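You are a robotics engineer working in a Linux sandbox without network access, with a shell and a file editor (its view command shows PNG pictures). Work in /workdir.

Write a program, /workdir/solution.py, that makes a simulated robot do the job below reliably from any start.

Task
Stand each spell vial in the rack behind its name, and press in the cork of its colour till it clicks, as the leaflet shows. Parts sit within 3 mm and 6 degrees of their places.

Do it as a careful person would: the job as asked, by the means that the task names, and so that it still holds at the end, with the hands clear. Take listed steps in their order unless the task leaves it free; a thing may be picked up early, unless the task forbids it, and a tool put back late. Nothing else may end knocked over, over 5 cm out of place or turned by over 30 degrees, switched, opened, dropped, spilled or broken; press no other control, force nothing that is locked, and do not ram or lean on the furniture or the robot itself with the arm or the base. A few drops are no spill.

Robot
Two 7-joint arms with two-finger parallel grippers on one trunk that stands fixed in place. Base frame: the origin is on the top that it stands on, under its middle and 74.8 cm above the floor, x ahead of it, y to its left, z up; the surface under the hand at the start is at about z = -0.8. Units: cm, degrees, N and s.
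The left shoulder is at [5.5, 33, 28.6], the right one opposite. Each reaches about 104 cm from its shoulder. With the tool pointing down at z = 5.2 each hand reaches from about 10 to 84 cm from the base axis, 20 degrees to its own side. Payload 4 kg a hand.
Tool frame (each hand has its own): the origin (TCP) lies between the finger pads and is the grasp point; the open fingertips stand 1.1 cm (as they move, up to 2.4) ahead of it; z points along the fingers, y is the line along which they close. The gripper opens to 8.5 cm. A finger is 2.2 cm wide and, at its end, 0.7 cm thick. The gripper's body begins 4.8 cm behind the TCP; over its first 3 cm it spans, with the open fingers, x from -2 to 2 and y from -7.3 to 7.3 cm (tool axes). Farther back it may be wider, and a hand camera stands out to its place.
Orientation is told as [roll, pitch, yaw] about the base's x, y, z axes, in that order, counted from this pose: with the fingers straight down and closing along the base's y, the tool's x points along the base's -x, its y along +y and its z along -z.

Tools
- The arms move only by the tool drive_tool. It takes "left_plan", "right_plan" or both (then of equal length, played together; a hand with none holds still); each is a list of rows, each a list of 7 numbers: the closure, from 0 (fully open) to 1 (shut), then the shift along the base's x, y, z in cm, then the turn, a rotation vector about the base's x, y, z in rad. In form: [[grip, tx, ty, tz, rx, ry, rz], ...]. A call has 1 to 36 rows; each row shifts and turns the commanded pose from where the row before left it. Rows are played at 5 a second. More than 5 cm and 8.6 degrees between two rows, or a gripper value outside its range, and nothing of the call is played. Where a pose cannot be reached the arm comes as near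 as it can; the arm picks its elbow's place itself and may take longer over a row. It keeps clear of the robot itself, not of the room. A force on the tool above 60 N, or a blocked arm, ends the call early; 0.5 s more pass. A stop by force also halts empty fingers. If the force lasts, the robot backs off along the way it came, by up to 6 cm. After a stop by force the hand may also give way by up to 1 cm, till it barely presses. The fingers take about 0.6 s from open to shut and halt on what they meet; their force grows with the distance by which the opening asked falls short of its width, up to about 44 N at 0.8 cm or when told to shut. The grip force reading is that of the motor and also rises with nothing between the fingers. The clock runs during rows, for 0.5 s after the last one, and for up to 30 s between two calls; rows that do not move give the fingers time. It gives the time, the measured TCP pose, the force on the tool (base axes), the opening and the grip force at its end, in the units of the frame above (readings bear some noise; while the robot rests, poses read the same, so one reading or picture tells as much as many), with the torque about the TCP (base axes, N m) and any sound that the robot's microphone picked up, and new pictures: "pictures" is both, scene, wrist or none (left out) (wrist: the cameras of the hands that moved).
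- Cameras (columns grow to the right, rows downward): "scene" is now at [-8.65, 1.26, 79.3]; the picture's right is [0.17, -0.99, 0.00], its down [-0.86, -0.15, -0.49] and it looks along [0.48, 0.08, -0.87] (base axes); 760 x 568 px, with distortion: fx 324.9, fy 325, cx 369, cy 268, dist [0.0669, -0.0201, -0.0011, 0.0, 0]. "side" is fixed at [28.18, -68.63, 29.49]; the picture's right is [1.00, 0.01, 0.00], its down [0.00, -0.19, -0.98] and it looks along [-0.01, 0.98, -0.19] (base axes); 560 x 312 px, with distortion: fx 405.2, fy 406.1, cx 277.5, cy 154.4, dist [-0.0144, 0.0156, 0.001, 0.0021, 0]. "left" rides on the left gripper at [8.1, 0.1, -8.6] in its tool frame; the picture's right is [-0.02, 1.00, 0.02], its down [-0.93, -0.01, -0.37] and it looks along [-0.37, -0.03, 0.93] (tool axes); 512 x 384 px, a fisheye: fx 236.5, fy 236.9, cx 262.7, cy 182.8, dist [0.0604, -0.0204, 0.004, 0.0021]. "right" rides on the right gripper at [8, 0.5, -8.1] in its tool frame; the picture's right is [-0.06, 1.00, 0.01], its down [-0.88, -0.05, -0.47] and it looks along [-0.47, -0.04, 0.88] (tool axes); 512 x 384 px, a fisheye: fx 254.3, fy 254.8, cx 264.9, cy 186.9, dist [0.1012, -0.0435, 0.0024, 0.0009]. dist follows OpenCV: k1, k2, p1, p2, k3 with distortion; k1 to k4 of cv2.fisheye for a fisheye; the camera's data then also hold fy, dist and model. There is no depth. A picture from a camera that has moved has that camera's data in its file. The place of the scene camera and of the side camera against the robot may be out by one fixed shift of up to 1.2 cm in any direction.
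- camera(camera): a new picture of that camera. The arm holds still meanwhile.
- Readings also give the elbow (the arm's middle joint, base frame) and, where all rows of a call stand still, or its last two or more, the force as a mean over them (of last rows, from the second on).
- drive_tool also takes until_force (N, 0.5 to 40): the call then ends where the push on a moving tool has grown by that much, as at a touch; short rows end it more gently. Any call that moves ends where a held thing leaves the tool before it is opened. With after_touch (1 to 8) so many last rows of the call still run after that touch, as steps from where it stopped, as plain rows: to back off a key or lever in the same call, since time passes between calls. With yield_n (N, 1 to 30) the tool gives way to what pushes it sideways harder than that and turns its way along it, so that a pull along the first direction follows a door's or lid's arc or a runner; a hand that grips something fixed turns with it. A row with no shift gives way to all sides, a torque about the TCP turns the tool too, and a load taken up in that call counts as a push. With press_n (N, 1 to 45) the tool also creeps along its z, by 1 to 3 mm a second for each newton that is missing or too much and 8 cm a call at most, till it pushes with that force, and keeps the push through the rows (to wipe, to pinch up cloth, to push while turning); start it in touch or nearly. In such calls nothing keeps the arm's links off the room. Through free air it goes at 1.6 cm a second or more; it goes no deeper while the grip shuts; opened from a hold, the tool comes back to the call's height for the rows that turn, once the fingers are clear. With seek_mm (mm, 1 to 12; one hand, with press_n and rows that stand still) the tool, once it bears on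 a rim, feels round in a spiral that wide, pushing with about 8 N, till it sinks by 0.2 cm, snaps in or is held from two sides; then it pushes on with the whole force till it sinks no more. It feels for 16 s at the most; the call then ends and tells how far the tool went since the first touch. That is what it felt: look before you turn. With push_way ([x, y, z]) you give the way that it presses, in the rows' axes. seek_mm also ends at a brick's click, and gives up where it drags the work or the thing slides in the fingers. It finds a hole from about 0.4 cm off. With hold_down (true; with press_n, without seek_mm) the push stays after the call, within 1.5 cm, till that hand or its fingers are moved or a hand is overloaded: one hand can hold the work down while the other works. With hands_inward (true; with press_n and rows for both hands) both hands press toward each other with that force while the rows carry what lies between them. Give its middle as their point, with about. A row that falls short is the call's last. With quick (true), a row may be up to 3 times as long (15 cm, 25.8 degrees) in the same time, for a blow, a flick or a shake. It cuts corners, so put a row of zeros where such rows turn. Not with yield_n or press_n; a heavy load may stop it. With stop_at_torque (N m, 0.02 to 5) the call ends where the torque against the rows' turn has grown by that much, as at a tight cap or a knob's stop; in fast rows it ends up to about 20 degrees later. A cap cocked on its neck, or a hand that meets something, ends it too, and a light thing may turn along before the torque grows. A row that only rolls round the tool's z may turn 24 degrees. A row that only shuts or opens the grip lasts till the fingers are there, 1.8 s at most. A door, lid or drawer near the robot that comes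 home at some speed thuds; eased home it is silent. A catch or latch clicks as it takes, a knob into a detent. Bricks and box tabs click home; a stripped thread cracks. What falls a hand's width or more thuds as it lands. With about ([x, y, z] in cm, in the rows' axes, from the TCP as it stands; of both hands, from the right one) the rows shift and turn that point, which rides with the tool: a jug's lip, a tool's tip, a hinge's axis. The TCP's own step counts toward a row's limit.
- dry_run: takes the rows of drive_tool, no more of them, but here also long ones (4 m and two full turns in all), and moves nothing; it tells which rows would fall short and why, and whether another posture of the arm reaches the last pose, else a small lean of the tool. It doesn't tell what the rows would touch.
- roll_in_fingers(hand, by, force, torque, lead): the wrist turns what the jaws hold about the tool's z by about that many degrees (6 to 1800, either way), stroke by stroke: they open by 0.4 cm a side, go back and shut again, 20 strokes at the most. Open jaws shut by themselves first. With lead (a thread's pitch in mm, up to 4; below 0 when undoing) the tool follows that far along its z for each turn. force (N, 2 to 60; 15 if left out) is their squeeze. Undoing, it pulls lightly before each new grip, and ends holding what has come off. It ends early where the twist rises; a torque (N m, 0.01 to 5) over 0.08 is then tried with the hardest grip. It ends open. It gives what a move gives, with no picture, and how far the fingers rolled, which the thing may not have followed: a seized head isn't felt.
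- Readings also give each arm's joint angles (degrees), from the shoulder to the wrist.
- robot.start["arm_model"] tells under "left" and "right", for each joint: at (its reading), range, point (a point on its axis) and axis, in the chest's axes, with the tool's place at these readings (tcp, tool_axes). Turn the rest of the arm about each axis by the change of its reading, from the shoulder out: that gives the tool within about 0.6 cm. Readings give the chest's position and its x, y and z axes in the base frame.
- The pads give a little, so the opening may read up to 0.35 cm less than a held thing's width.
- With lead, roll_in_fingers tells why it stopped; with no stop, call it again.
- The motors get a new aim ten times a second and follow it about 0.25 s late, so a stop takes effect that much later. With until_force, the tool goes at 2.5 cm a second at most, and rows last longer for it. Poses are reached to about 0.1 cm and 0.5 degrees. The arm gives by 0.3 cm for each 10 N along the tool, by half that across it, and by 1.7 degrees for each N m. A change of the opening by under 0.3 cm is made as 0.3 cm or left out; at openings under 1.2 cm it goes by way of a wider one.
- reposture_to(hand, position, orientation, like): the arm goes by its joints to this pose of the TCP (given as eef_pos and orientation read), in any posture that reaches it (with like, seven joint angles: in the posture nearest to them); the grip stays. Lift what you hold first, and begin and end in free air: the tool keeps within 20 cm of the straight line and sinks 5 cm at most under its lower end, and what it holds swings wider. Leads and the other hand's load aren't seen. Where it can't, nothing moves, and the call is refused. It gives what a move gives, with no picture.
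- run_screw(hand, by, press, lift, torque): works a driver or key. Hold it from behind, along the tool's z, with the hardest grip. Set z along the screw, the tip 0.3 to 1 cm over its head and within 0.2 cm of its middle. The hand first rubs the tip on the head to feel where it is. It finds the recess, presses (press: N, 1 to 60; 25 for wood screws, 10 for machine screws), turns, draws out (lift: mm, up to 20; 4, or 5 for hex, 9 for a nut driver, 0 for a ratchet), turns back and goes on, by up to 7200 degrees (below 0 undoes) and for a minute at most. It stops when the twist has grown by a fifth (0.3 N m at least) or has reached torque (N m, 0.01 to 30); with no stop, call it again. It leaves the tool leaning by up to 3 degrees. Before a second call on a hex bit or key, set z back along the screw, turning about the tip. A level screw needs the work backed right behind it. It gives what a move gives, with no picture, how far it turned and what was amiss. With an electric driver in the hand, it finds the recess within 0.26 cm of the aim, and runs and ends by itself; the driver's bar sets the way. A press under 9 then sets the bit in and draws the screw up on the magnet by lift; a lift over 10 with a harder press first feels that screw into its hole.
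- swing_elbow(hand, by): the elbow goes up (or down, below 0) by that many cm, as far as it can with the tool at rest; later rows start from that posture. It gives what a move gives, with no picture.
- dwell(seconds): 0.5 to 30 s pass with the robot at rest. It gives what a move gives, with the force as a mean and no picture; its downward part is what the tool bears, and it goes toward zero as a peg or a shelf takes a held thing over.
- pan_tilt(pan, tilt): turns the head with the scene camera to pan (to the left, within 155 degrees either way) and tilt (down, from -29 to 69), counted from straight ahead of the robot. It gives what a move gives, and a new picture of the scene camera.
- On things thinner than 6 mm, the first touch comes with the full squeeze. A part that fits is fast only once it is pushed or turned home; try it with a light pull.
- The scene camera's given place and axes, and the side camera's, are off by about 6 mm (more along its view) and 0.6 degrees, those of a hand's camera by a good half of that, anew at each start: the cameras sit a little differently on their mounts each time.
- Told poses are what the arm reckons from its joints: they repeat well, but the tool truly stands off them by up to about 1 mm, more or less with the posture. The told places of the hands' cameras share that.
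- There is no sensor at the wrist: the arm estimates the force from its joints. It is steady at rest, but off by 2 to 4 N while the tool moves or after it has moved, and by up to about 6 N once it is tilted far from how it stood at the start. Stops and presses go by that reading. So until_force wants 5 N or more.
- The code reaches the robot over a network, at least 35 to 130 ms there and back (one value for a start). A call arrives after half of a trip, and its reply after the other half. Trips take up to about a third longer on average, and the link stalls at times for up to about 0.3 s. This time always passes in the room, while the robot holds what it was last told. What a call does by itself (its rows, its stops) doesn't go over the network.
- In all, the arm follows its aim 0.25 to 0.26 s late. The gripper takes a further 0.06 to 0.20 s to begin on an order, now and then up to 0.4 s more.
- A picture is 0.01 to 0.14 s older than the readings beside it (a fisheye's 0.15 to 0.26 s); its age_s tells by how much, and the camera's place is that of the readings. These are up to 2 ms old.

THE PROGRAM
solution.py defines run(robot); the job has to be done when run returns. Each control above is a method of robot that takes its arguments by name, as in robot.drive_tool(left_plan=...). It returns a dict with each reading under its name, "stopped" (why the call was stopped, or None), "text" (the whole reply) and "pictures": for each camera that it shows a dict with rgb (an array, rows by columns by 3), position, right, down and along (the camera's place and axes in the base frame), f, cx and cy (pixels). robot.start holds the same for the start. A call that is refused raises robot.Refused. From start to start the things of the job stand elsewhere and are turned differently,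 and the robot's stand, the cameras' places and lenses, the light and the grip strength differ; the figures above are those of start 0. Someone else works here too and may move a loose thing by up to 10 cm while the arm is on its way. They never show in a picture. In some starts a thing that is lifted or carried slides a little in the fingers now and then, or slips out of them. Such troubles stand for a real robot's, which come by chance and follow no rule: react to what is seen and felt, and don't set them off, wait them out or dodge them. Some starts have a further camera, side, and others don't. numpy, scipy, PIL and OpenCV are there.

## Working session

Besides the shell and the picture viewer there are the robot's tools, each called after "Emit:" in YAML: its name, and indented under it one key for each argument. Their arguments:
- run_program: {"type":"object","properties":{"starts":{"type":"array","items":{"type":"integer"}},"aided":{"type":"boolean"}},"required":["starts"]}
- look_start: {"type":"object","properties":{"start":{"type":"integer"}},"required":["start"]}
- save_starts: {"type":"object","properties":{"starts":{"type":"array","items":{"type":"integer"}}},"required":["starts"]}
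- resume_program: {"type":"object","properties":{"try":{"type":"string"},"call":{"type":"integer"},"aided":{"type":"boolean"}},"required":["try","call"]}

Start 0 reads:
time: 0.0
left_eef_pos: [26.44, 37.62, 31.32]
left_orientation: [0.0, 0.0, 0.2]
left_contact_force: [0.0, 0.0, 0.0]
left_ft_torque: [0.0, 0.0, 0.0]
left_finger_gap: 8.53
left_grasp_force: 0.0
left_joint angles: [-87.1, -23.8, -46.0, 115.5, -17.1, 81.9, -134.1]
left_elbow: [4.4, 15.71, 66.91]
right_eef_pos: [37.69, -0.66, 31.3]
right_orientation: [0.0, -0.1, -0.1]
right_contact_force: [0.0, 0.0, 0.0]
right_ft_torque: [0.0, 0.0, 0.0]
right_finger_gap: 8.53
right_grasp_force: 0.1
right_joint angles: [44.0, 20.0, -2.1, 80.7, 0.8, 79.2, 133.8]
right_elbow: [16.7, -23.4, 68.11]
chest position: [-0.0, 0.0, 28.59]
chest axes: [[1.0, 0.0002, 0.0], [-0.0002, 1.0, 0.0], [0.0, 0.0, 1.0]]
head pan, tilt: [9.8, 60.7]
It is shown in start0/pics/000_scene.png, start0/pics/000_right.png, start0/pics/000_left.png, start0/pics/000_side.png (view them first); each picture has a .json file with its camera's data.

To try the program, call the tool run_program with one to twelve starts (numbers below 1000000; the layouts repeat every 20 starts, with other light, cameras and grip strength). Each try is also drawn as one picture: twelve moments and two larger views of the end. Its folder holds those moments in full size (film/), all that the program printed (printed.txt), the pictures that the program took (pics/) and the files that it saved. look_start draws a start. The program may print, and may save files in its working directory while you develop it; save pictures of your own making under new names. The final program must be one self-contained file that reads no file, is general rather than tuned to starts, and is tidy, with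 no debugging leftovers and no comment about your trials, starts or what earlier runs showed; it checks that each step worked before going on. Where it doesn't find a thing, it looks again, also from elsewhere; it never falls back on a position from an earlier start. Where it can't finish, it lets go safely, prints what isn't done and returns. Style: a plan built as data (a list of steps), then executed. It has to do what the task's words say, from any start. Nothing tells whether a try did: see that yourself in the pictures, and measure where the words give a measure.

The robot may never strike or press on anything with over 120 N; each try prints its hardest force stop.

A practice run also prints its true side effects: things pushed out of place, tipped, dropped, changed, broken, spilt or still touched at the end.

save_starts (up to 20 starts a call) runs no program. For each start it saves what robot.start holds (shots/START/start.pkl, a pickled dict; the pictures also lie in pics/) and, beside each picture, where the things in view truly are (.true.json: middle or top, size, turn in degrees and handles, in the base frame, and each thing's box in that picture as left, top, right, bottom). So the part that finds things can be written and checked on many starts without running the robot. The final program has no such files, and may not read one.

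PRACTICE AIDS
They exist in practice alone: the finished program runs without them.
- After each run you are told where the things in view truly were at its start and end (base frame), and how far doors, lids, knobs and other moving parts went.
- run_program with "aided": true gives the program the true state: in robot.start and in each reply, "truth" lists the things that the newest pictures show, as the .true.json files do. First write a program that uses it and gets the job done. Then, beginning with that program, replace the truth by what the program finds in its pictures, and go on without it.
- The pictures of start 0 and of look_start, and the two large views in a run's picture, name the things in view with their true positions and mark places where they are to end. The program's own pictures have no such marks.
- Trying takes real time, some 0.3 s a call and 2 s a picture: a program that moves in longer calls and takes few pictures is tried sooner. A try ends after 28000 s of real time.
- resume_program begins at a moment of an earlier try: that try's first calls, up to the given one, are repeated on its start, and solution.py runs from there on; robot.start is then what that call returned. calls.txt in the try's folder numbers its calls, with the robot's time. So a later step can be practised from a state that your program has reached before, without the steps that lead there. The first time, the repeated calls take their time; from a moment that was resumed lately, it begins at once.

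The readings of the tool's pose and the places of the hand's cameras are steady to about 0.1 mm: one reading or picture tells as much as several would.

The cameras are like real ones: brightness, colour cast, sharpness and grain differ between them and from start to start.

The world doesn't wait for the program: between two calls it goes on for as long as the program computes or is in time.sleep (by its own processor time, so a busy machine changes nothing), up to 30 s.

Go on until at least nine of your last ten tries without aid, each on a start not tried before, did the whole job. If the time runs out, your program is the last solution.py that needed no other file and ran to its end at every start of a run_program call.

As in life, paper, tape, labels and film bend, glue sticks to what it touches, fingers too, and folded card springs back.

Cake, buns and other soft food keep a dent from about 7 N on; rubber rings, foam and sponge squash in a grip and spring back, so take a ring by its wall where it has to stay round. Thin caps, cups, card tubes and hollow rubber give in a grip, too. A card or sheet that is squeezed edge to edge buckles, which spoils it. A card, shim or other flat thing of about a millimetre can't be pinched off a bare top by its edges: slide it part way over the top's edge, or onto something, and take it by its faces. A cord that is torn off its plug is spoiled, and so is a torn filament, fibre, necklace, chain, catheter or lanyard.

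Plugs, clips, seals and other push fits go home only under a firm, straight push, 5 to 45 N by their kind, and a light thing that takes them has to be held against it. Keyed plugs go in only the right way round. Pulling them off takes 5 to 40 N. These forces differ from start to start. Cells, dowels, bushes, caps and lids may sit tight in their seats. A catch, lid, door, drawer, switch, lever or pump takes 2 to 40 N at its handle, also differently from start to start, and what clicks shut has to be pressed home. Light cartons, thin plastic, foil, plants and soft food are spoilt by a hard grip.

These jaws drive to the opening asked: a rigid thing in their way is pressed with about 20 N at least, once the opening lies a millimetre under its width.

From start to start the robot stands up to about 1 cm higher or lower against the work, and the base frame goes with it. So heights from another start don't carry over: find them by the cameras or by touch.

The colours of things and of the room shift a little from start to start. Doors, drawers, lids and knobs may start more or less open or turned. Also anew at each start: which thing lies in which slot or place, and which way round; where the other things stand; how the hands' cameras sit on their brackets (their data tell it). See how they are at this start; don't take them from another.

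```bash
cd /workdir && ls -laR . | head -50 && cat start0/pics/*.json; nproc; python3 -c "import cv2,scipy,numpy,sys;print(cv2.__version__,scipy.__version__,numpy.__version__,sys.version)"
```

```text
.:
total 16
drwxr-xr-x  4 agent agent 4096 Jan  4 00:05 .
drwxr-xr-x 22 root  root  4096 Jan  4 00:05 ..
drwxr-xr-x  2 agent agent 4096 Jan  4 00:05 pics
drwxr-xr-x  3 agent agent 4096 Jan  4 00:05 start0

./pics:
total 8
drwxr-xr-x 2 agent agent 4096 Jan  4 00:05 .
drwxr-xr-x 4 agent agent 4096 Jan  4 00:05 ..

./start0:
total 12
drwxr-xr-x 3 agent agent 4096 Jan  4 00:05 .
drwxr-xr-x 4 agent agent 4096 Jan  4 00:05 ..
drwxr-xr-x 2 agent agent 4096 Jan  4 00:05 pics

./start0/pics:
total 1484
drwxr-xr-x 2 agent agent   4096 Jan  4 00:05 .
drwxr-xr-x 3 agent agent   4096 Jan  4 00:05 ..
-rw-r--r-- 1 agent agent    271 Jan  1  1970 000_left.json
-rw-r--r-- 1 agent agent 297218 Jan  1  1970 000_left.png
-rw-r--r-- 1 agent agent    270 Jan  1  1970 000_right.json
-rw-r--r-- 1 agent agent 272546 Jan  1  1970 000_right.png
-rw-r--r-- 1 agent agent    268 Jan  1  1970 000_scene.json
-rw-r--r-- 1 agent agent 683860 Jan  1  1970 000_scene.png
-rw-r--r-- 1 agent agent    268 Jan  1  1970 000_side.json
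-rw-r--r-- 1 agent agent 235040 Jan  1  1970 000_side.png
{"position": [18.35, 37.7, 39.88], "right": [0.0199, 0.9996, -0.0236], "down": [0.9275, -0.0097, 0.3737], "along": [0.3734, -0.0292, -0.9273], "f": 236.5, "cx": 262.7, "cy": 182.8, "fy": 236.9, "dist": [0.0604, -0.0204, 0.004, 0.0021], "model": "fisheye", "age_s": 0.206}{"position": [29.71, -0.18, 39.43], "right": [0.0639, 0.9979, -0.0112], "down": [0.8796, -0.051, 0.473], "along": [0.4714, -0.0401, -0.881], "f": 254.3, "cx": 264.9, "cy": 186.9, "fy": 254.8, "dist": [0.1012, -0.0435, 0.0024, 0.0009], "model": "fisheye", "age_s": 0.204}{"position": [-8.65, 1.26, 79.3], "right": [0.1698, -0.9855, 0.0], "down": [-0.8592, -0.148, -0.4898], "along": [0.4827, 0.0832, -0.8718], "f": 324.9, "cx": 369.0, "cy": 268.0, "fy": 325.0, "dist": [0.0669, -0.0201, -0.0011, 0.0, 0], "model": "radial", "age_s": 0.031}{"position": [28.18, -68.63, 29.49], "right": [1.0, 0.0052, 0.0], "down": [0.001, -0.1918, -0.9814], "along": [-0.0051, 0.9814, -0.1918], "f": 405.2, "cx": 277.5, "cy": 154.4, "fy": 406.1, "dist": [-0.0144, 0.0156, 0.001, 0.0021, 0], "model": "radial", "age_s": 0.107}2
4.12.0 1.16.1 2.3.5 3.13.15 (main, Aug  5 2026, 12:25:43) [GCC 15.3.0]
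```

View /workdir/start0/pics/000_scene.png

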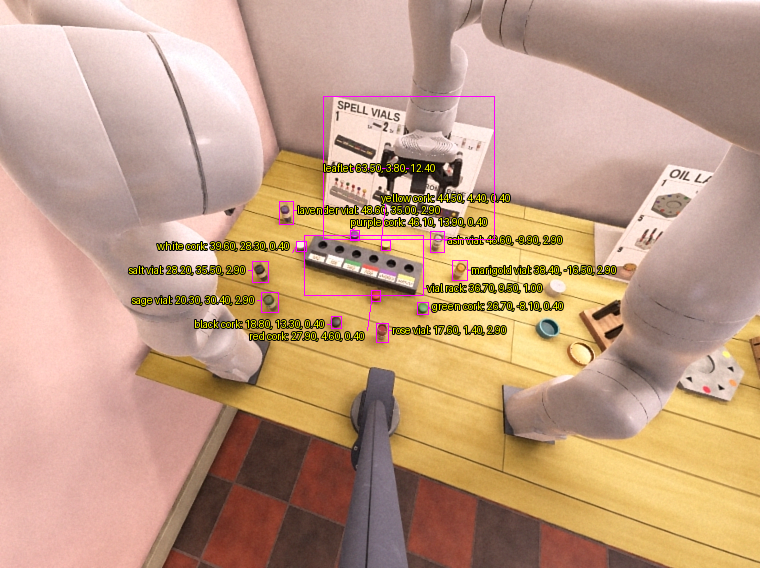

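View /workdir/start0/pics/000_right.png

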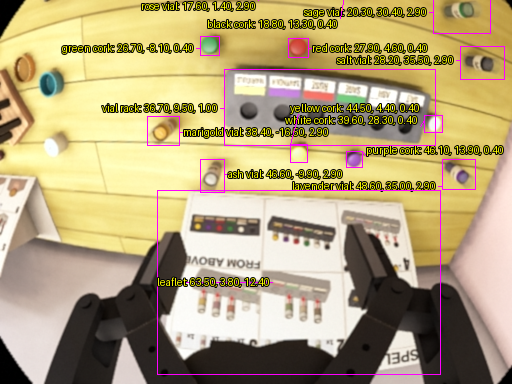

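View /workdir/start0/pics/000_left.png

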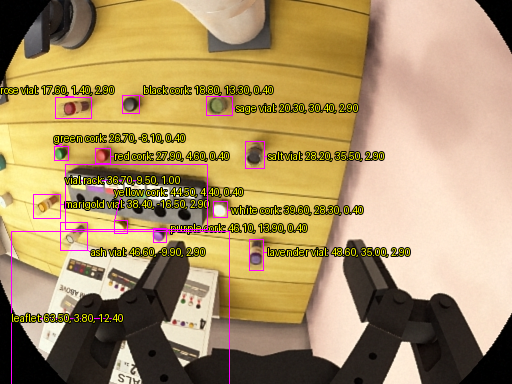

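View /workdir/start0/pics/000_side.png

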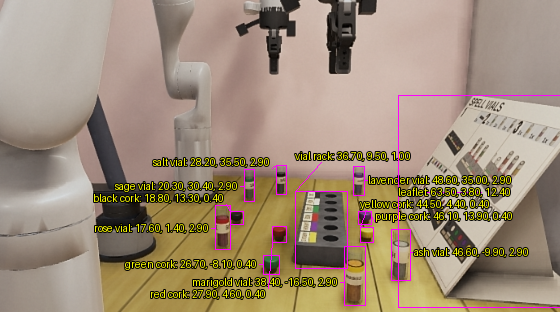

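Emit:
save_starts:
  starts: [0,1,2,3,4,5,6,7,8,9,10,11,12,13,14,15,16,17,18,19]

```text
shots/0: start.pkl, pics/000_scene.true.json, pics/000_right.true.json, pics/000_left.true.json, pics/000_side.true.json
shots/1: start.pkl, pics/000_scene.true.json, pics/000_right.true.json, pics/000_left.true.json, pics/000_side.true.json
shots/2: start.pkl, pics/000_scene.true.json, pics/000_right.true.json, pics/000_left.true.json, pics/000_side.true.json
shots/3: start.pkl, pics/000_scene.true.json, pics/000_right.true.json, pics/000_left.true.json, pics/000_side.true.json
shots/4: start.pkl, pics/000_scene.true.json, pics/000_right.true.json, pics/000_left.true.json, pics/000_side.true.json
shots/5: start.pkl, pics/000_scene.true.json, pics/000_right.true.json, pics/000_left.true.json, pics/000_side.true.json
shots/6: start.pkl, pics/000_scene.true.json, pics/000_right.true.json, pics/000_left.true.json, pics/000_side.true.json
shots/7: start.pkl, pics/000_scene.true.json, pics/000_right.true.json, pics/000_left.true.json, pics/000_side.true.json
shots/8: start.pkl, pics/000_scene.true.json, pics/000_right.true.json, pics/000_left.true.json, pics/000_side.true.json
shots/9: start.pkl, pics/000_scene.true.json, pics/000_right.true.json, pics/000_left.true.json, pics/000_side.true.json
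shots/10: start.pkl, pics/000_scene.true.json, pics/000_right.true.json, pics/000_left.true.json, pics/000_side.true.json
shots/11: start.pkl, pics/000_scene.true.json, pics/000_right.true.json, pics/000_left.true.json, pics/000_side.true.json
shots/12: start.pkl, pics/000_scene.true.json, pics/000_right.true.json, pics/000_left.true.json, pics/000_side.true.json
shots/13: start.pkl, pics/000_scene.true.json, pics/000_right.true.json, pics/000_left.true.json, pics/000_side.true.json
shots/14: start.pkl, pics/000_scene.true.json, pics/000_right.true.json, pics/000_left.true.json, pics/000_side.true.json
shots/15: start.pkl, pics/000_scene.true.json, pics/000_right.true.json, pics/000_left.true.json, pics/000_side.true.json
shots/16: start.pkl, pics/000_scene.true.json, pics/000_right.true.json, pics/000_left.true.json, pics/000_side.true.json
shots/17: start.pkl, pics/000_scene.true.json, pics/000_right.true.json, pics/000_left.true.json, pics/000_side.true.json
shots/18: start.pkl, pics/000_scene.true.json, pics/000_right.true.json, pics/000_left.true.json, pics/000_side.true.json
shots/19: start.pkl, pics/000_scene.true.json, pics/000_right.true.json, pics/000_left.true.json, pics/000_side.true.json
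```

```bash
cd /workdir && ls -R shots/0 shots/1 && cat shots/0/pics/000_scene.true.json && python3 -c "
import pickle
s=pickle.load(open('shots/0/start.pkl','rb'))
for k,v in s.items():
    if k=='pictures':
        for c,p in v.items(): print(c,{a:(b.shape if a=='rgb' else b) for a,b in p.items()})
    else: print(k,repr(v))
"
```

```text
shots/0:
pics
start.pkl

shots/0/pics:
000_left.json
000_left.png
000_left.true.json
000_right.json
000_right.png
000_right.true.json
000_scene.json
000_scene.png
000_scene.true.json
000_side.json
000_side.png
000_side.true.json

shots/1:
pics
start.pkl

shots/1/pics:
000_left.json
000_left.png
000_left.true.json
000_right.json
000_right.png
000_right.true.json
000_scene.json
000_scene.png
000_scene.true.json
000_side.json
000_side.png
000_side.true.json
{"time_s": 0.0, "things": [{"name": "salt vial", "centre": [28.2, 35.5, 2.9], "size": [2.5, 2.5, 7.5], "yaw": -138.0, "tilt": 0, "foot_top_z": [-0.8, 6.7], "box": [252, 261, 268, 282]}, {"name": "ash vial", "centre": [46.6, -9.9, 2.9], "size": [2.5, 2.5, 7.5], "yaw": -94.0, "tilt": 0, "foot_top_z": [-0.8, 6.7], "box": [430, 231, 444, 252]}, {"name": "sage vial", "centre": [20.3, 30.4, 2.9], "size": [2.5, 2.5, 7.5], "yaw": 67.0, "tilt": 0, "foot_top_z": [-0.8, 6.7], "box": [261, 292, 278, 312]}, {"name": "rose vial", "centre": [17.6, 1.4, 2.9], "size": [2.5, 2.5, 7.5], "yaw": 91.0, "tilt": 0, "foot_top_z": [-0.8, 6.7], "box": [376, 323, 388, 342]}, {"name": "lavender vial", "centre": [48.6, 35.0, 2.9], "size": [2.5, 2.5, 7.5], "yaw": -146.0, "tilt": 0, "foot_top_z": [-0.8, 6.7], "box": [279, 201, 293, 224]}, {"name": "marigold vial", "centre": [38.4, -16.5, 2.9], "size": [2.5, 2.5, 7.5], "yaw": 162.0, "tilt": 0, "foot_top_z": [-0.8, 6.7], "box": [452, 260, 467, 280]}, {"name": "black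 cork", "centre": [18.8, 13.3, 0.4], "size": [2.6, 2.6, 2.4], "yaw": -99.0, "tilt": 0, "foot_top_z": [-0.8, 1.6], "box": [331, 316, 341, 328]}, {"name": "white cork", "centre": [39.6, 28.3, 0.4], "size": [2.6, 2.6, 2.4], "yaw": -112.0, "tilt": 0, "foot_top_z": [-0.8, 1.6], "box": [296, 241, 306, 251]}, {"name": "green cork", "centre": [26.7, -8.1, 0.4], "size": [2.6, 2.6, 2.4], "yaw": -114.0, "tilt": 0, "foot_top_z": [-0.8, 1.6], "box": [417, 302, 428, 314]}, {"name": "red cork", "centre": [27.9, 4.6, 0.4], "size": [2.6, 2.6, 2.4], "yaw": -86.0, "tilt": 0, "foot_top_z": [-0.8, 1.6], "box": [371, 290, 380, 301]}, {"name": "purple cork", "centre": [46.1, 13.9, 0.4], "size": [2.6, 2.6, 2.4], "yaw": -90.0, "tilt": 0, "foot_top_z": [-0.8, 1.6], "box": [350, 230, 359, 240]}, {"name": "yellow cork", "centre": [44.5, 4.4, 0.4], "size": [2.6, 2.6, 2.4], "yaw": 30.0, "tilt": 0, "foot_top_z": [-0.8, 1.6], "box": [381, 240, 390, 250]}, {"name": "vial rack", "centre": [36.7, 9.5, 1.0], "size": [32.0, 8.5, 3.6], "yaw": -97.0, "tilt": 0, "foot_top_z": [-0.8, 2.8], "box": [304, 235, 423, 295]}, {"name": "leaflet", "centre": [63.5, 3.8, 12.4], "size": [42.0, 19.3, 26.5], "yaw": -97.0, "tilt": 0, "foot_top_z": [-0.8, 25.7], "box": [323, 96, 494, 239]}]}stopped None
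text 'time: 0.0\nleft_eef_pos: [26.44, 37.62, 31.32]\nleft_orientation: [0.0, 0.0, 0.2]\nleft_contact_force: [0.0, 0.0, 0.0]\nleft_ft_torque: [0.0, 0.0, 0.0]\nleft_finger_gap: 8.53\nleft_grasp_force: 0.0\nleft_joint angles: [-87.1, -23.8, -46.0, 115.5, -17.1, 81.9, -134.1]\nleft_elbow: [4.4, 15.71, 66.91]\nright_eef_pos: [37.69, -0.66, 31.3]\nright_orientation: [0.0, -0.1, -0.1]\nright_contact_force: [0.0, 0.0, 0.0]\nright_ft_torque: [0.0, 0.0, 0.0]\nright_finger_gap: 8.53\nright_grasp_force: 0.1\nright_joint angles: [44.0, 20.0, -2.1, 80.7, 0.8, 79.2, 133.8]\nright_elbow: [16.7, -23.4, 68.11]\nchest position: [-0.0, 0.0, 28.59]\nchest axes: [[1.0, 0.0002, 0.0], [-0.0002, 1.0, 0.0], [0.0, 0.0, 1.0]]\nhead pan, tilt: [9.8, 60.7]'
time 0.0
left_eef_pos [26.44, 37.62, 31.32]
left_orientation [0.0, 0.0, 0.2]
left_contact_force [0.0, 0.0, 0.0]
left_ft_torque [0.0, 0.0, 0.0]
left_finger_gap 8.53
left_grasp_force 0.0
left_joint angles [-87.1, -23.8, -46.0, 115.5, -17.1, 81.9, -134.1]
left_elbow [4.4, 15.71, 66.91]
right_eef_pos [37.69, -0.66, 31.3]
right_orientation [0.0, -0.1, -0.1]
right_contact_force [0.0, 0.0, 0.0]
right_ft_torque [0.0, 0.0, 0.0]
right_finger_gap 8.53
right_grasp_force 0.1
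right_joint angles [44.0, 20.0, -2.1, 80.7, 0.8, 79.2, 133.8]
right_elbow [16.7, -23.4, 68.11]
chest position [-0.0, 0.0, 28.59]
chest axes [[1.0, 0.0002, 0.0], [-0.0002, 1.0, 0.0], [0.0, 0.0, 1.0]]
head pan, tilt [9.8, 60.7]
scene {'position': array([-8.65,  1.26, 79.3 ]), 'right': array([ 0.1698, -0.9855,  0.    ]), 'down': array([-0.8592, -0.148 , -0.4898]), 'along': array([ 0.4827,  0.0832, -0.8718]), 'f': 324.9, 'cx': 369.0, 'cy': 268.0, 'fy': 325.0, 'dist': array([ 0.0669, -0.0201, -0.0011,  0.    ,  0.    ]), 'model': 'radial', 'age_s': 0.031, 'rgb': (568, 760, 3)}
right {'position': array([29.71, -0.18, 39.43]), 'right': array([ 0.0639,  0.9979, -0.0112]), 'down': array([ 0.8796, -0.051 ,  0.473 ]), 'along': array([ 0.4714, -0.0401, -0.881 ]), 'f': 254.3, 'cx': 264.9, 'cy': 186.9, 'fy': 254.8, 'dist': array([ 0.1012, -0.0435,  0.0024,  0.0009]), 'model': 'fisheye', 'age_s': 0.204, 'rgb': (384, 512, 3)}
left {'position': array([18.35, 37.7 , 39.88]), 'right': array([ 0.0199,  0.9996, -0.0236]), 'down': array([ 0.9275, -0.0097,  0.3737]), 'along': array([ 0.3734, -0.0292, -0.9273]), 'f': 236.5, 'cx': 262.7, 'cy': 182.8, 'fy': 236.9, 'dist': array([ 0.0604, -0.0204,  0.004 ,  0.0021]), 'model': 'fisheye', 'age_s': 0.206, 'rgb': (384, 512, 3)}
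side {'position': array([ 28.18, -68.63,  29.49]), 'right': array([1.    , 0.0052, 0.    ]), 'down': array([ 0.001 , -0.1918, -0.9814]), 'along': array([-0.0051,  0.9814, -0.1918]), 'f': 405.2, 'cx': 277.5, 'cy': 154.4, 'fy': 406.1, 'dist': array([-0.0144,  0.0156,  0.001 ,  0.0021,  0.    ]), 'model': 'radial', 'age_s': 0.107, 'rgb': (312, 560, 3)}
arm_model {'left': {'at': [-87.05, -23.75, -46.04, 115.5, -17.08, 81.85, -134.15], 'range': [[-175.0, 175.0], [-126.0, 126.0], [-175.0, 175.0], [2.0, 145.0], [-175.0, 175.0], [-117.0, 117.0], [-175.0, 175.0]], 'point': [[6.0, 33.0, -12.83], [5.46, 33.03, 0.0], [4.39, 24.6, 19.26], [4.37, 15.69, 38.33], [19.12, 30.1, 35.19], [26.41, 37.64, 33.69], [26.44, 37.61, 16.94]], 'axis': [[0.0, 0.0, -1.0], [-0.9987, 0.0515, 0.0], [-0.0207, -0.4022, 0.9153], [-0.6593, 0.6938, 0.2899], [0.6873, 0.7124, -0.1418], [-0.7198, 0.6942, -0.0008], [0.0006, -0.0006, -1.0]], 'slides': [False, False, False, False, False, False, False], 'tcp': [26.44, 37.6, 2.74], 'tool_axes': [[-1.0, -0.0032, -0.0006], [-0.0032, 1.0, -0.0006], [0.0006, -0.0006, -1.0]]}, 'right': {'at': [44.03, 20.04, -2.08, 80.72, 0.79, 79.23, 133.78], 'range': [[-175.0, 175.0], [-126.0, 126.0], [-175.0, 175.0], [2.0, 145.0], [-175.0, 175.0], [-117.0, 117.0], [-175.0, 175.0]], 'point': [[6.0, -33.0, -12.83], [6.37, -33.39, 0.0], [12.0, -28.83, 19.77], [16.72, -23.38, 39.54], [30.46, -8.18, 35.66], [37.66, -0.67, 33.68], [37.67, -0.66, 16.94]], 'axis': [[0.0, 0.0, 1.0], [-0.695, 0.719, 0.0], [-0.2464, -0.2382, -0.9395], [-0.7191, 0.6948, 0.0124], [-0.681, -0.7081, 0.1865], [-0.7209, 0.693, -0.0011], [-0.0011, 0.0005, 1.0]], 'slides': [False, False, False, False, False, False, False], 'tcp': [37.68, -0.67, 2.73], 'tool_axes': [[-1.0, 0.0016, -0.0011], [0.0016, 1.0, -0.0005], [0.0011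, -0.0005, -1.0]]}}
```

```bash
cd /workdir && python3 -c "
import pickle,json,numpy as np
for i in range(20):
    s=pickle.load(open(f'shots/{i}/start.pkl','rb'))
    th={}
    for c in s['pictures']:
        for t in json.load(open(f'shots/{i}/pics/000_{c}.true.json'))['things']: th[t['name']]=t
    print(i,s['left_eef_pos'],s['right_eef_pos'],s['head pan, tilt'],list(s['pictures']))
    print('   ',' | '.join(f\"{n} {t['centre'][0]},{t['centre'][1]}\" for n,t in th.items()))
    print('   ',th['vial rack'],th['leaflet']['yaw'], set((tuple(t['size']),t['tilt']) for t in th.values()))
"
python3 -c "
import cv2,numpy as np
for k in range(2):
  ims=[cv2.imread(f'/workdir/shots/{i}/pics/000_scene.png') for i in range(4*k,4*k+4)]
  cv2.imwrite(f'/workdir/pics/m{k}.png',np.vstack([np.hstack(ims[:2]),np.hstack(ims[2:])]))
"
```

```text
0 [26.44, 37.62, 31.32] [37.69, -0.66, 31.3] [9.8, 60.7] ['scene', 'right', 'left', 'side']
    salt vial 28.2,35.5 | ash vial 46.6,-9.9 | sage vial 20.3,30.4 | rose vial 17.6,1.4 | lavender vial 48.6,35.0 | marigold vial 38.4,-16.5 | black cork 18.8,13.3 | white cork 39.6,28.3 | green cork 26.7,-8.1 | red cork 27.9,4.6 | purple cork 46.1,13.9 | yellow cork 44.5,4.4 | vial rack 36.7,9.5 | leaflet 63.5,3.8
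    {'name': 'vial rack', 'centre': [36.7, 9.5, 1.0], 'size': [32.0, 8.5, 3.6], 'yaw': -97.0, 'tilt': 0, 'foot_top_z': [-0.8, 2.8], 'box': [295, 191, 347, 268]} -97.0 {((2.5, 2.5, 7.5), 0), ((42.0, 19.3, 26.5), 0), ((32.0, 8.5, 3.6), 0), ((2.6, 2.6, 2.4), 0)}
1 [43.98, 31.85, 31.13] [45.24, -8.24, 34.47] [14.1, 62.6] ['scene', 'right', 'left', 'side']
    salt vial 30.3,30.3 | ash vial 39.5,-22.1 | sage vial 34.5,27.9 | rose vial 23.6,-22.3 | lavender vial 38.2,34.3 | marigold vial 50.3,-17.0 | black cork 17.7,4.4 | white cork 20.9,20.0 | green cork 23.4,-0.1 | red cork 22.1,11.7 | purple cork 47.0,10.5 | yellow cork 47.2,-9.1 | leaflet 61.8,6.6 | vial rack 35.2,7.4
    {'name': 'vial rack', 'centre': [35.2, 7.4, 0.9], 'size': [32.0, 8.5, 3.6], 'yaw': -93.0, 'tilt': 0, 'foot_top_z': [-0.9, 2.7], 'box': [296, 171, 335, 220]} -93.0 {((2.5, 2.5, 7.5), 0), ((42.0, 19.3, 26.5), 0), ((32.0, 8.5, 3.6), 0), ((2.6, 2.6, 2.4), 0)}
2 [41.95, 18.75, 30.8] [42.95, -16.43, 26.24] [1.0, 66.8] ['scene', 'right', 'left', 'side']
    salt vial 9.3,20.2 | ash vial 41.2,-21.9 | sage vial 29.8,30.6 | rose vial 18.5,-25.9 | lavender vial 20.1,24.7 | marigold vial 41.6,-16.2 | black cork 14.2,-2.6 | white cork 15.6,16.4 | green cork 27.7,-23.2 | red cork 21.2,0.5 | purple cork 40.1,5.2 | yellow cork 37.9,-2.9 | leaflet 54.0,10.0 | vial rack 30.0,2.0 | votive candle 41.7,-51.8
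    {'name': 'vial rack', 'centre': [30.0, 2.0, 1.1], 'size': [32.0, 8.5, 3.6], 'yaw': -92.0, 'tilt': 0, 'foot_top_z': [-0.7, 2.9], 'box': [287, 157, 341, 255]} -91.0 {((2.5, 2.5, 7.5), 0), ((42.0, 19.3, 26.5), 0), ((2.6, 2.6, 2.4), 0), ((3.8, 3.8, 3.5), 0), ((32.0, 8.5, 3.6), 0)}
3 [46.16, 41.72, 27.59] [37.37, 4.55, 28.99] [11.7, 65.0] ['scene', 'right', 'left', 'side']
    salt vial 5.2,22.4 | ash vial 46.2,-5.6 | sage vial 13.6,27.5 | rose vial 18.6,-14.5 | lavender vial 30.2,34.3 | marigold vial 45.8,-11.2 | black cork 17.3,9.4 | white cork 24.1,31.6 | green cork 18.9,-3.4 | red cork 18.7,14.8 | purple cork 38.7,29.7 | yellow cork 45.5,8.0 | vial rack 31.8,10.2 | leaflet 58.6,13.9
    {'name': 'vial rack', 'centre': [31.8, 10.2, 1.3], 'size': [32.0, 8.5, 3.6], 'yaw': -76.0, 'tilt': 0, 'foot_top_z': [-0.5, 3.1], 'box': [265, 161, 330, 254]} -76.0 {((2.5, 2.5, 7.5), 0), ((42.0, 19.3, 26.5), 0), ((32.0, 8.5, 3.6), 0), ((2.6, 2.6, 2.4), 0)}
4 [27.73, 36.67, 27.59] [37.48, 3.85, 31.44] [9.7, 67.5] ['scene', 'right', 'left', 'side']
    salt vial 6.4,22.3 | ash vial 27.9,-22.8 | sage vial 14.0,31.5 | rose vial 18.7,-16.3 | lavender vial 28.0,26.7 | marigold vial 37.9,-15.8 | black cork 15.9,7.8 | white cork 20.4,25.9 | green cork 11.4,-4.3 | red cork 13.5,16.9 | purple cork 36.7,4.2 | yellow cork 35.8,-4.0 | leaflet 53.1,4.9 | vial rack 26.9,6.2
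    {'name': 'vial rack', 'centre': [26.9, 6.2, 1.1], 'size': [32.0, 8.5, 3.6], 'yaw': -92.0, 'tilt': 0, 'foot_top_z': [-0.7, 2.9], 'box': [273, 155, 353, 251]} -90.0 {((2.5, 2.5, 7.5), 0), ((42.0, 19.3, 26.5), 0), ((32.0, 8.5, 3.6), 0), ((2.6, 2.6, 2.4), 0)}
5 [35.14, 29.62, 35.23] [36.66, -8.53, 32.69] [13.1, 64.9] ['scene', 'right', 'left', 'side']
    salt vial 30.8,23.7 | ash vial 17.6,-22.8 | sage vial 33.2,14.6 | rose vial 1.3,-12.8 | lavender vial 46.7,14.6 | marigold vial 13.0,-20.2 | black cork 11.7,1.5 | white cork 23.8,15.8 | green cork 10.1,-6.4 | red cork 20.2,12.7 | purple cork 33.9,-9.8 | yellow cork 29.2,-13.4 | leaflet 47.5,-15.1 | vial rack 26.8,-4.9
    {'name': 'vial rack', 'centre': [26.8, -4.9, 1.3], 'size': [32.0, 8.5, 3.6], 'yaw': -136.0, 'tilt': 0, 'foot_top_z': [-0.5, 3.1], 'box': [289, 171, 394, 253]} -122.0 {((2.5, 2.5, 7.5), 0), ((42.0, 19.3, 26.5), 0), ((32.0, 8.5, 3.6), 0), ((2.6, 2.6, 2.4), 0)}
6 [44.04, 13.36, 30.04] [42.5, -17.75, 32.16] [-13.7, 65.5] ['scene', 'right', 'left', 'side']
    salt vial 24.3,23.1 | ash vial 3.3,-21.6 | sage vial 48.0,10.0 | rose vial 14.0,-26.8 | lavender vial 37.7,22.4 | marigold vial 18.6,-22.6 | black cork 18.4,-4.4 | white cork 26.4,9.2 | green cork 11.4,-4.3 | red cork 22.1,4.4 | purple cork 37.1,-6.0 | yellow cork 33.6,-17.2 | leaflet 48.3,-18.3 | vial rack 27.0,-5.0
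    {'name': 'vial rack', 'centre': [27.0, -5.0, 1.4], 'size': [32.0, 8.5, 3.6], 'yaw': -121.0, 'tilt': 0, 'foot_top_z': [-0.4, 3.2], 'box': [289, 167, 414, 241]} -123.0 {((2.5, 2.5, 7.5), 0), ((42.0, 19.3, 26.5), 0), ((32.0, 8.5, 3.6), 0), ((2.6, 2.6, 2.4), 0)}
7 [43.7, 46.74, 31.57] [37.58, -0.58, 34.05] [13.4, 59.1] ['scene', 'right', 'left', 'side']
    salt vial 15.7,22.8 | ash vial 45.6,-19.4 | sage vial 45.7,44.3 | rose vial 37.3,-11.1 | lavender vial 30.5,34.8 | marigold vial 48.2,-7.2 | black cork 29.8,11.0 | white cork 21.4,24.3 | green cork 27.8,-8.3 | red cork 22.7,17.9 | purple cork 50.0,27.4 | yellow cork 44.8,7.8 | vial rack 36.9,11.7 | leaflet 63.3,11.7
    {'name': 'vial rack', 'centre': [36.9, 11.7, 1.7], 'size': [32.0, 8.5, 3.6], 'yaw': -91.0, 'tilt': 0, 'foot_top_z': [-0.1, 3.5], 'box': [282, 162, 343, 251]} -91.0 {((2.5, 2.5, 7.5), 0), ((42.0, 19.3, 26.5), 0), ((32.0, 8.5, 3.6), 0), ((2.6, 2.6, 2.4), 0)}
8 [39.48, 37.35, 35.4] [37.35, -4.52, 32.39] [11.5, 63.6] ['scene', 'right', 'left', 'side']
    salt vial 14.0,25.6 | ash vial 23.1,-24.4 | sage vial 24.1,29.0 | rose vial 16.7,-8.1 | lavender vial 43.6,29.6 | marigold vial 37.9,-25.5 | black cork 19.0,1.4 | white cork 20.5,15.1 | green cork 12.2,-2.4 | red cork 21.2,7.6 | purple cork 40.7,18.7 | yellow cork 42.3,-3.7 | vial rack 32.8,4.1 | leaflet 58.8,5.3
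    {'name': 'vial rack', 'centre': [32.8, 4.1, 1.7], 'size': [32.0, 8.5, 3.6], 'yaw': -86.0, 'tilt': 0, 'foot_top_z': [-0.1, 3.5], 'box': [260, 155, 320, 245]} -79.0 {((2.5, 2.5, 7.5), 0), ((42.0, 19.3, 26.5), 0), ((32.0, 8.5, 3.6), 0), ((2.6, 2.6, 2.4), 0)}
9 [34.83, 41.74, 34.75] [37.58, -0.74, 26.68] [17.5, 58.8] ['scene', 'right', 'left', 'side']
    salt vial 22.9,35.7 | ash vial 36.6,-9.0 | sage vial 49.7,43.9 | rose vial 29.1,-10.6 | lavender vial 42.5,36.4 | marigold vial 43.3,-10.0 | black cork 21.1,7.9 | white cork 18.6,16.2 | green cork 28.2,-1.0 | red cork 26.9,19.8 | purple cork 47.3,24.8 | yellow cork 47.1,6.7 | vial rack 37.7,15.2 | leaflet 61.2,8.3
    {'name': 'vial rack', 'centre': [37.7, 15.2, 0.8], 'size': [32.0, 8.5, 3.6], 'yaw': -85.0, 'tilt': 0, 'foot_top_z': [-1.0, 2.6], 'box': [264, 182, 403, 251]} -93.0 {((2.5, 2.5, 7.5), 0), ((42.0, 19.3, 26.5), 0), ((32.0, 8.5, 3.6), 0), ((2.6, 2.6, 2.4), 0)}
10 [42.3, 46.26, 28.29] [37.28, 4.85, 25.75] [14.6, 61.3] ['scene', 'right', 'left', 'side']
    salt vial 22.4,33.9 | ash vial 40.5,-9.2 | sage vial 30.5,33.9 | rose vial 34.9,-14.3 | lavender vial 40.0,36.9 | marigold vial 32.6,-8.9 | black cork 26.0,12.4 | white cork 17.3,17.5 | green cork 29.9,-0.8 | red cork 27.3,27.7 | purple cork 44.7,18.9 | yellow cork 44.5,13.6 | vial rack 36.0,15.4 | leaflet 62.5,8.0
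    {'name': 'vial rack', 'centre': [36.0, 15.4, 1.2], 'size': [32.0, 8.5, 3.6], 'yaw': -84.0, 'tilt': 0, 'foot_top_z': [-0.6, 3.0], 'box': [268, 168, 343, 249]} -81.0 {((2.5, 2.5, 7.5), 0), ((42.0, 19.3, 26.5), 0), ((32.0, 8.5, 3.6), 0), ((2.6, 2.6, 2.4), 0)}
11 [36.17, 53.68, 35.46] [37.51, 2.8, 30.82] [35.2, 55.1] ['scene', 'right', 'left', 'side']
    salt vial 26.1,41.9 | ash vial 40.7,-1.4 | sage vial 32.0,41.3 | rose vial 14.7,0.5 | lavender vial 44.3,41.7 | marigold vial 47.6,-3.4 | black cork 17.1,18.6 | white cork 21.9,20.1 | green cork 19.8,11.5 | red cork 25.6,26.2 | purple cork 41.1,35.8 | yellow cork 43.3,4.4 | vial rack 33.9,16.6 | leaflet 61.6,23.5
    {'name': 'vial rack', 'centre': [33.9, 16.6, 1.5], 'size': [32.0, 8.5, 3.6], 'yaw': -95.0, 'tilt': 0, 'foot_top_z': [-0.3, 3.3], 'box': [284, 169, 387, 268]} -92.0 {((2.5, 2.5, 7.5), 0), ((42.0, 19.3, 26.5), 0), ((32.0, 8.5, 3.6), 0), ((2.6, 2.6, 2.4), 0)}
12 [47.84, 36.17, 26.57] [45.19, -8.3, 33.26] [6.5, 65.1] ['scene', 'right', 'left', 'side']
    salt vial 9.3,13.9 | ash vial 28.3,-16.0 | sage vial 24.5,41.0 | rose vial 34.9,-11.6 | lavender vial 16.2,31.9 | marigold vial 44.0,-15.4 | black cork 16.5,7.6 | white cork 11.7,25.3 | green cork 9.7,2.4 | red cork 10.9,8.5 | purple cork 36.2,10.4 | yellow cork 42.6,2.5 | leaflet 54.2,10.2 | vial rack 28.3,8.8 | votive candle 49.4,-38.8
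    {'name': 'vial rack', 'centre': [28.3, 8.8, 1.0], 'size': [32.0, 8.5, 3.6], 'yaw': -77.0, 'tilt': 0, 'foot_top_z': [-0.8, 2.8], 'box': [272, 161, 356, 250]} -76.0 {((2.5, 2.5, 7.5), 0), ((42.0, 19.3, 26.5), 0), ((2.6, 2.6, 2.4), 0), ((3.8, 3.8, 3.5), 0), ((32.0, 8.5, 3.6), 0)}
13 [36.35, 9.41, 34.69] [50.4, -20.4, 24.74] [-3.1, 63.6] ['scene', 'right', 'left', 'side']
    salt vial 23.4,20.4 | ash vial 36.9,-34.4 | sage vial 22.4,31.6 | rose vial 28.8,-30.1 | lavender vial 34.8,19.9 | marigold vial 22.2,-26.2 | black cork 21.0,-6.1 | white cork 25.0,1.4 | green cork 21.6,-15.4 | red cork 23.3,9.6 | purple cork 42.2,0.0 | yellow cork 40.3,-18.3 | leaflet 57.1,-6.9 | vial rack 32.2,-3.3
    {'name': 'vial rack', 'centre': [32.2, -3.3, 1.1], 'size': [32.0, 8.5, 3.6], 'yaw': -102.0, 'tilt': 0, 'foot_top_z': [-0.7, 2.9], 'box': [246, 161, 318, 244]} -100.0 {((2.5, 2.5, 7.5), 0), ((42.0, 19.3, 26.5), 0), ((32.0, 8.5, 3.6), 0), ((2.6, 2.6, 2.4), 0)}
14 [49.77, 40.99, 32.55] [37.48, -3.24, 30.02] [9.6, 62.4] ['scene', 'right', 'left', 'side']
    salt vial 18.9,32.6 | ash vial 31.6,-14.2 | sage vial 30.7,33.8 | rose vial 17.8,-13.9 | lavender vial 42.5,32.8 | marigold vial 43.9,-14.7 | black cork 20.9,13.6 | white cork 27.2,26.1 | green cork 20.4,-3.4 | red cork 27.8,7.3 | purple cork 48.2,20.1 | yellow cork 46.8,3.7 | vial rack 35.0,9.5 | leaflet 61.6,13.6
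    {'name': 'vial rack', 'centre': [35.0, 9.5, 1.5], 'size': [32.0, 8.5, 3.6], 'yaw': -92.0, 'tilt': 0, 'foot_top_z': [-0.3, 3.3], 'box': [296, 163, 391, 264]} -91.0 {((2.5, 2.5, 7.5), 0), ((42.0, 19.3, 26.5), 0), ((32.0, 8.5, 3.6), 0), ((2.6, 2.6, 2.4), 0)}
15 [44.77, 10.33, 28.51] [47.98, -25.58, 28.92] [6.9, 55.9] ['scene', 'right', 'left', 'side']
    salt vial 31.3,19.1 | ash vial 22.0,-36.0 | sage vial 28.5,12.6 | rose vial 16.5,-17.6 | lavender vial 45.9,4.9 | marigold vial 35.0,-31.8 | black cork 17.3,-13.1 | white cork 17.7,4.2 | green cork 25.7,-27.0 | red cork 23.1,-2.4 | purple cork 43.3,-12.9 | yellow cork 43.5,-17.7 | leaflet 59.7,-12.3 | vial rack 34.9,-7.6
    {'name': 'vial rack', 'centre': [34.9, -7.6, 1.7], 'size': [32.0, 8.5, 3.6], 'yaw': -98.0, 'tilt': 0, 'foot_top_z': [-0.1, 3.5], 'box': [267, 190, 311, 237]} -103.0 {((2.5, 2.5, 7.5), 0), ((42.0, 19.3, 26.5), 0), ((32.0, 8.5, 3.6), 0), ((2.6, 2.6, 2.4), 0)}
16 [48.44, 31.66, 29.32] [44.27, -12.36, 23.93] [-8.5, 52.9] ['scene', 'right', 'left', 'side']
    salt vial 31.8,27.7 | ash vial 40.8,-27.5 | sage vial 28.1,23.8 | rose vial 28.1,-18.3 | lavender vial 44.1,18.6 | marigold vial 39.7,-15.9 | black cork 18.0,-3.2 | white cork 19.1,20.5 | green cork 21.4,2.7 | red cork 24.5,8.9 | purple cork 44.2,-3.7 | yellow cork 43.5,-10.0 | leaflet 58.3,0.7 | vial rack 32.4,2.3 | votive candle 37.2,-48.6
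    {'name': 'vial rack', 'centre': [32.4, 2.3, 1.0], 'size': [32.0, 8.5, 3.6], 'yaw': -96.0, 'tilt': 0, 'foot_top_z': [-0.8, 2.8], 'box': [267, 154, 316, 245]} -97.0 {((2.5, 2.5, 7.5), 0), ((42.0, 19.3, 26.5), 0), ((2.6, 2.6, 2.4), 0), ((3.8, 3.8, 3.5), 0), ((32.0, 8.5, 3.6), 0)}
17 [40.76, 21.3, 30.2] [45.57, -6.16, 26.41] [-5.9, 63.9] ['scene', 'right', 'left', 'side']
    salt vial 19.2,27.4 | ash vial 38.8,-26.2 | sage vial 28.7,24.9 | rose vial 25.6,-23.7 | lavender vial 48.6,25.5 | marigold vial 34.5,-16.7 | black cork 20.6,-1.7 | white cork 19.3,8.7 | green cork 24.9,-4.3 | red cork 28.0,16.5 | purple cork 45.8,15.2 | yellow cork 46.2,3.0 | leaflet 60.0,-2.1 | vial rack 36.2,4.1
    {'name': 'vial rack', 'centre': [36.2, 4.1, 1.3], 'size': [32.0, 8.5, 3.6], 'yaw': -94.0, 'tilt': 0, 'foot_top_z': [-0.5, 3.1], 'box': [277, 157, 324, 251]} -99.0 {((2.5, 2.5, 7.5), 0), ((42.0, 19.3, 26.5), 0), ((32.0, 8.5, 3.6), 0), ((2.6, 2.6, 2.4), 0)}
18 [42.82, 33.46, 24.69] [53.64, -8.66, 27.92] [-6.5, 57.0] ['scene', 'right', 'left', 'side']
    salt vial 21.2,20.0 | ash vial 42.2,-31.1 | sage vial 31.8,34.4 | rose vial 11.9,-10.8 | lavender vial 47.9,16.9 | marigold vial 45.6,-23.4 | black cork 26.7,4.4 | white cork 15.6,9.0 | green cork 22.2,-10.4 | red cork 21.7,6.4 | purple cork 48.4,10.6 | yellow cork 40.8,-13.2 | leaflet 62.0,2.5 | vial rack 36.1,1.7
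    {'name': 'vial rack', 'centre': [36.1, 1.7, 1.1], 'size': [32.0, 8.5, 3.6], 'yaw': -104.0, 'tilt': 0, 'foot_top_z': [-0.7, 2.9], 'box': [310, 167, 352, 225]} -100.0 {((2.5, 2.5, 7.5), 0), ((42.0, 19.3, 26.5), 0), ((32.0, 8.5, 3.6), 0), ((2.6, 2.6, 2.4), 0)}
19 [46.46, 28.35, 28.0] [44.5, -11.57, 28.79] [21.3, 54.4] ['scene', 'right', 'left', 'side']
    salt vial 9.7,19.2 | ash vial 38.0,-20.6 | sage vial 23.1,28.4 | rose vial 21.7,-14.2 | lavender vial 32.5,35.5 | marigold vial 46.7,-9.4 | black cork 28.7,-3.3 | white cork 18.9,19.5 | green cork 15.4,0.0 | red cork 24.6,9.6 | purple cork 47.3,17.1 | yellow cork 49.1,6.8 | leaflet 62.7,2.0 | vial rack 36.8,6.9 | votive candle 55.7,-39.7 | candle cup 44.7,-41.3
    {'name': 'vial rack', 'centre': [36.8, 6.9, 1.4], 'size': [32.0, 8.5, 3.6], 'yaw': -81.0, 'tilt': 0, 'foot_top_z': [-0.4, 3.2], 'box': [300, 159, 371, 261]} -83.0 {((2.5, 2.5, 7.5), 0), ((42.0, 19.3, 26.5), 0), ((2.6, 2.6, 2.4), 0), ((4.7, 4.7, 2.4), 0), ((3.8, 3.8, 3.5), 0), ((32.0, 8.5, 3.6), 0)}
```

View /workdir/pics/m0.png

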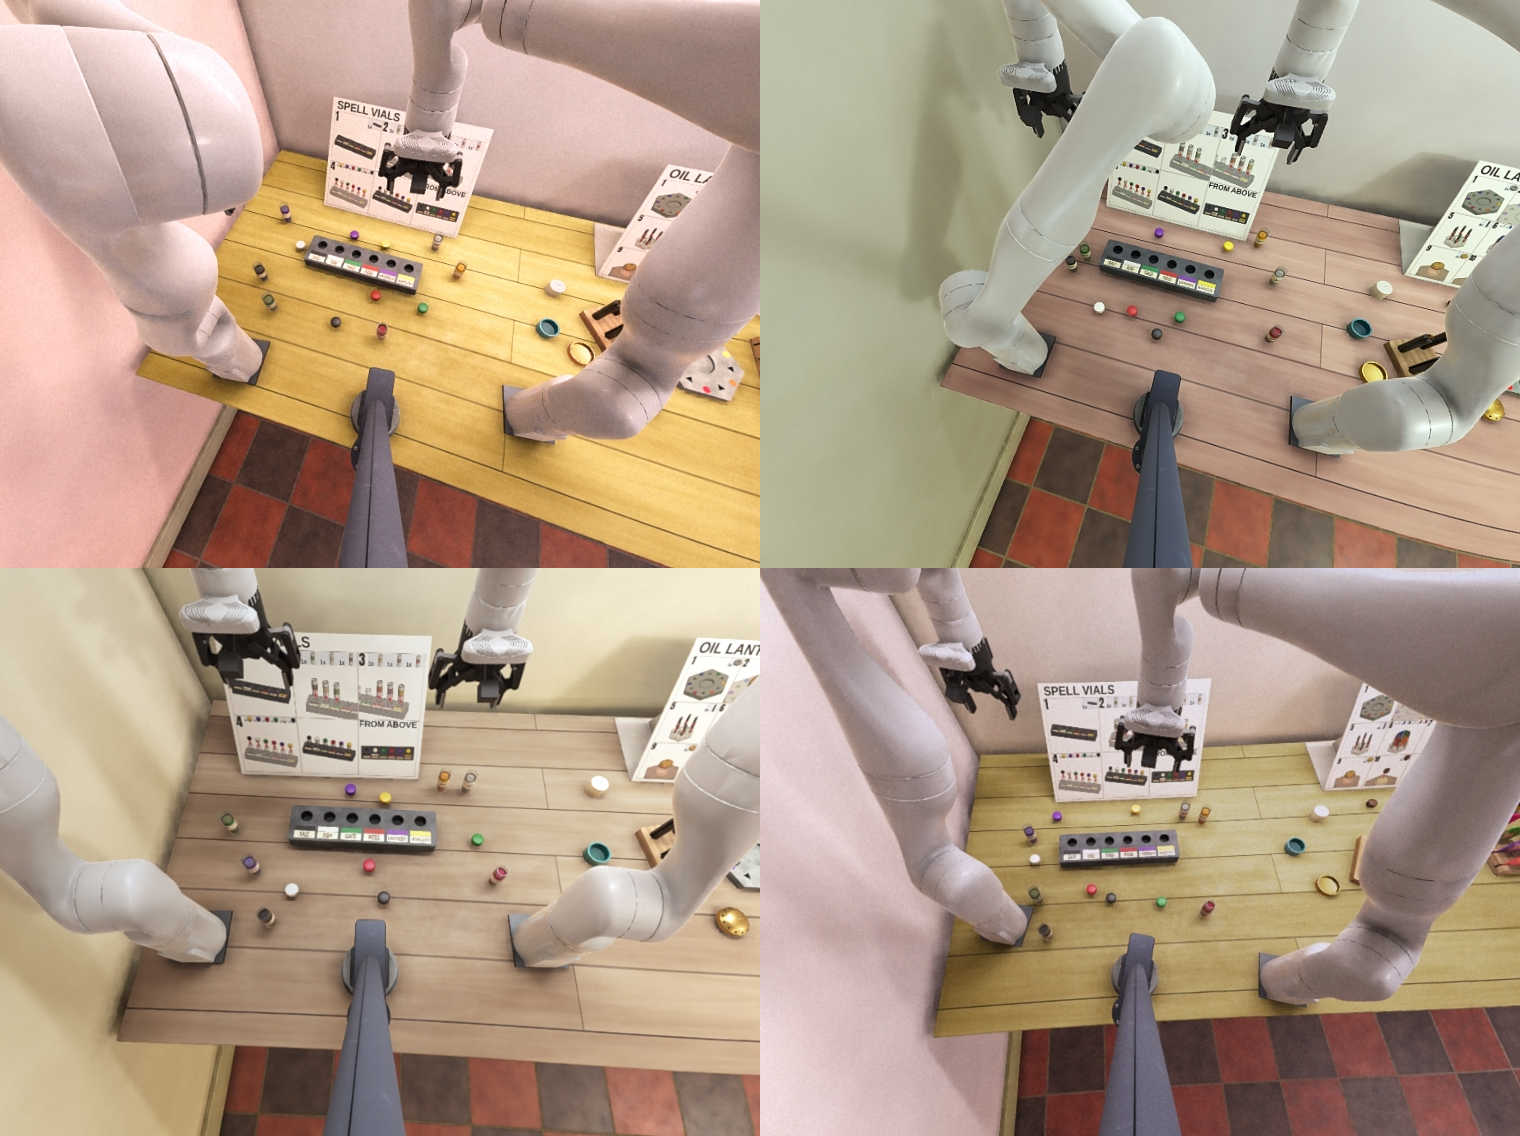

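```bash
cd /workdir && python3 -c "
import cv2,numpy as np
ims=[cv2.imread(f'/workdir/shots/{i}/pics/000_scene.png') for i in (4,5,6,13)]
cv2.imwrite(f'/workdir/pics/m1.png',np.vstack([np.hstack(ims[:2]),np.hstack(ims[2:])]))
ims=[cv2.imread(f'/workdir/shots/{i}/pics/000_{c}.png')[::-1,::-1] for i,c in ((0,'right'),(0,'left'),(2,'left'),(5,'right'),(10,'right'),(16,'right'))]
cv2.imwrite(f'/workdir/pics/m2.png',np.vstack([np.hstack(ims[:3]),np.hstack(ims[3:])]))
"
```

```text
(no output)
```

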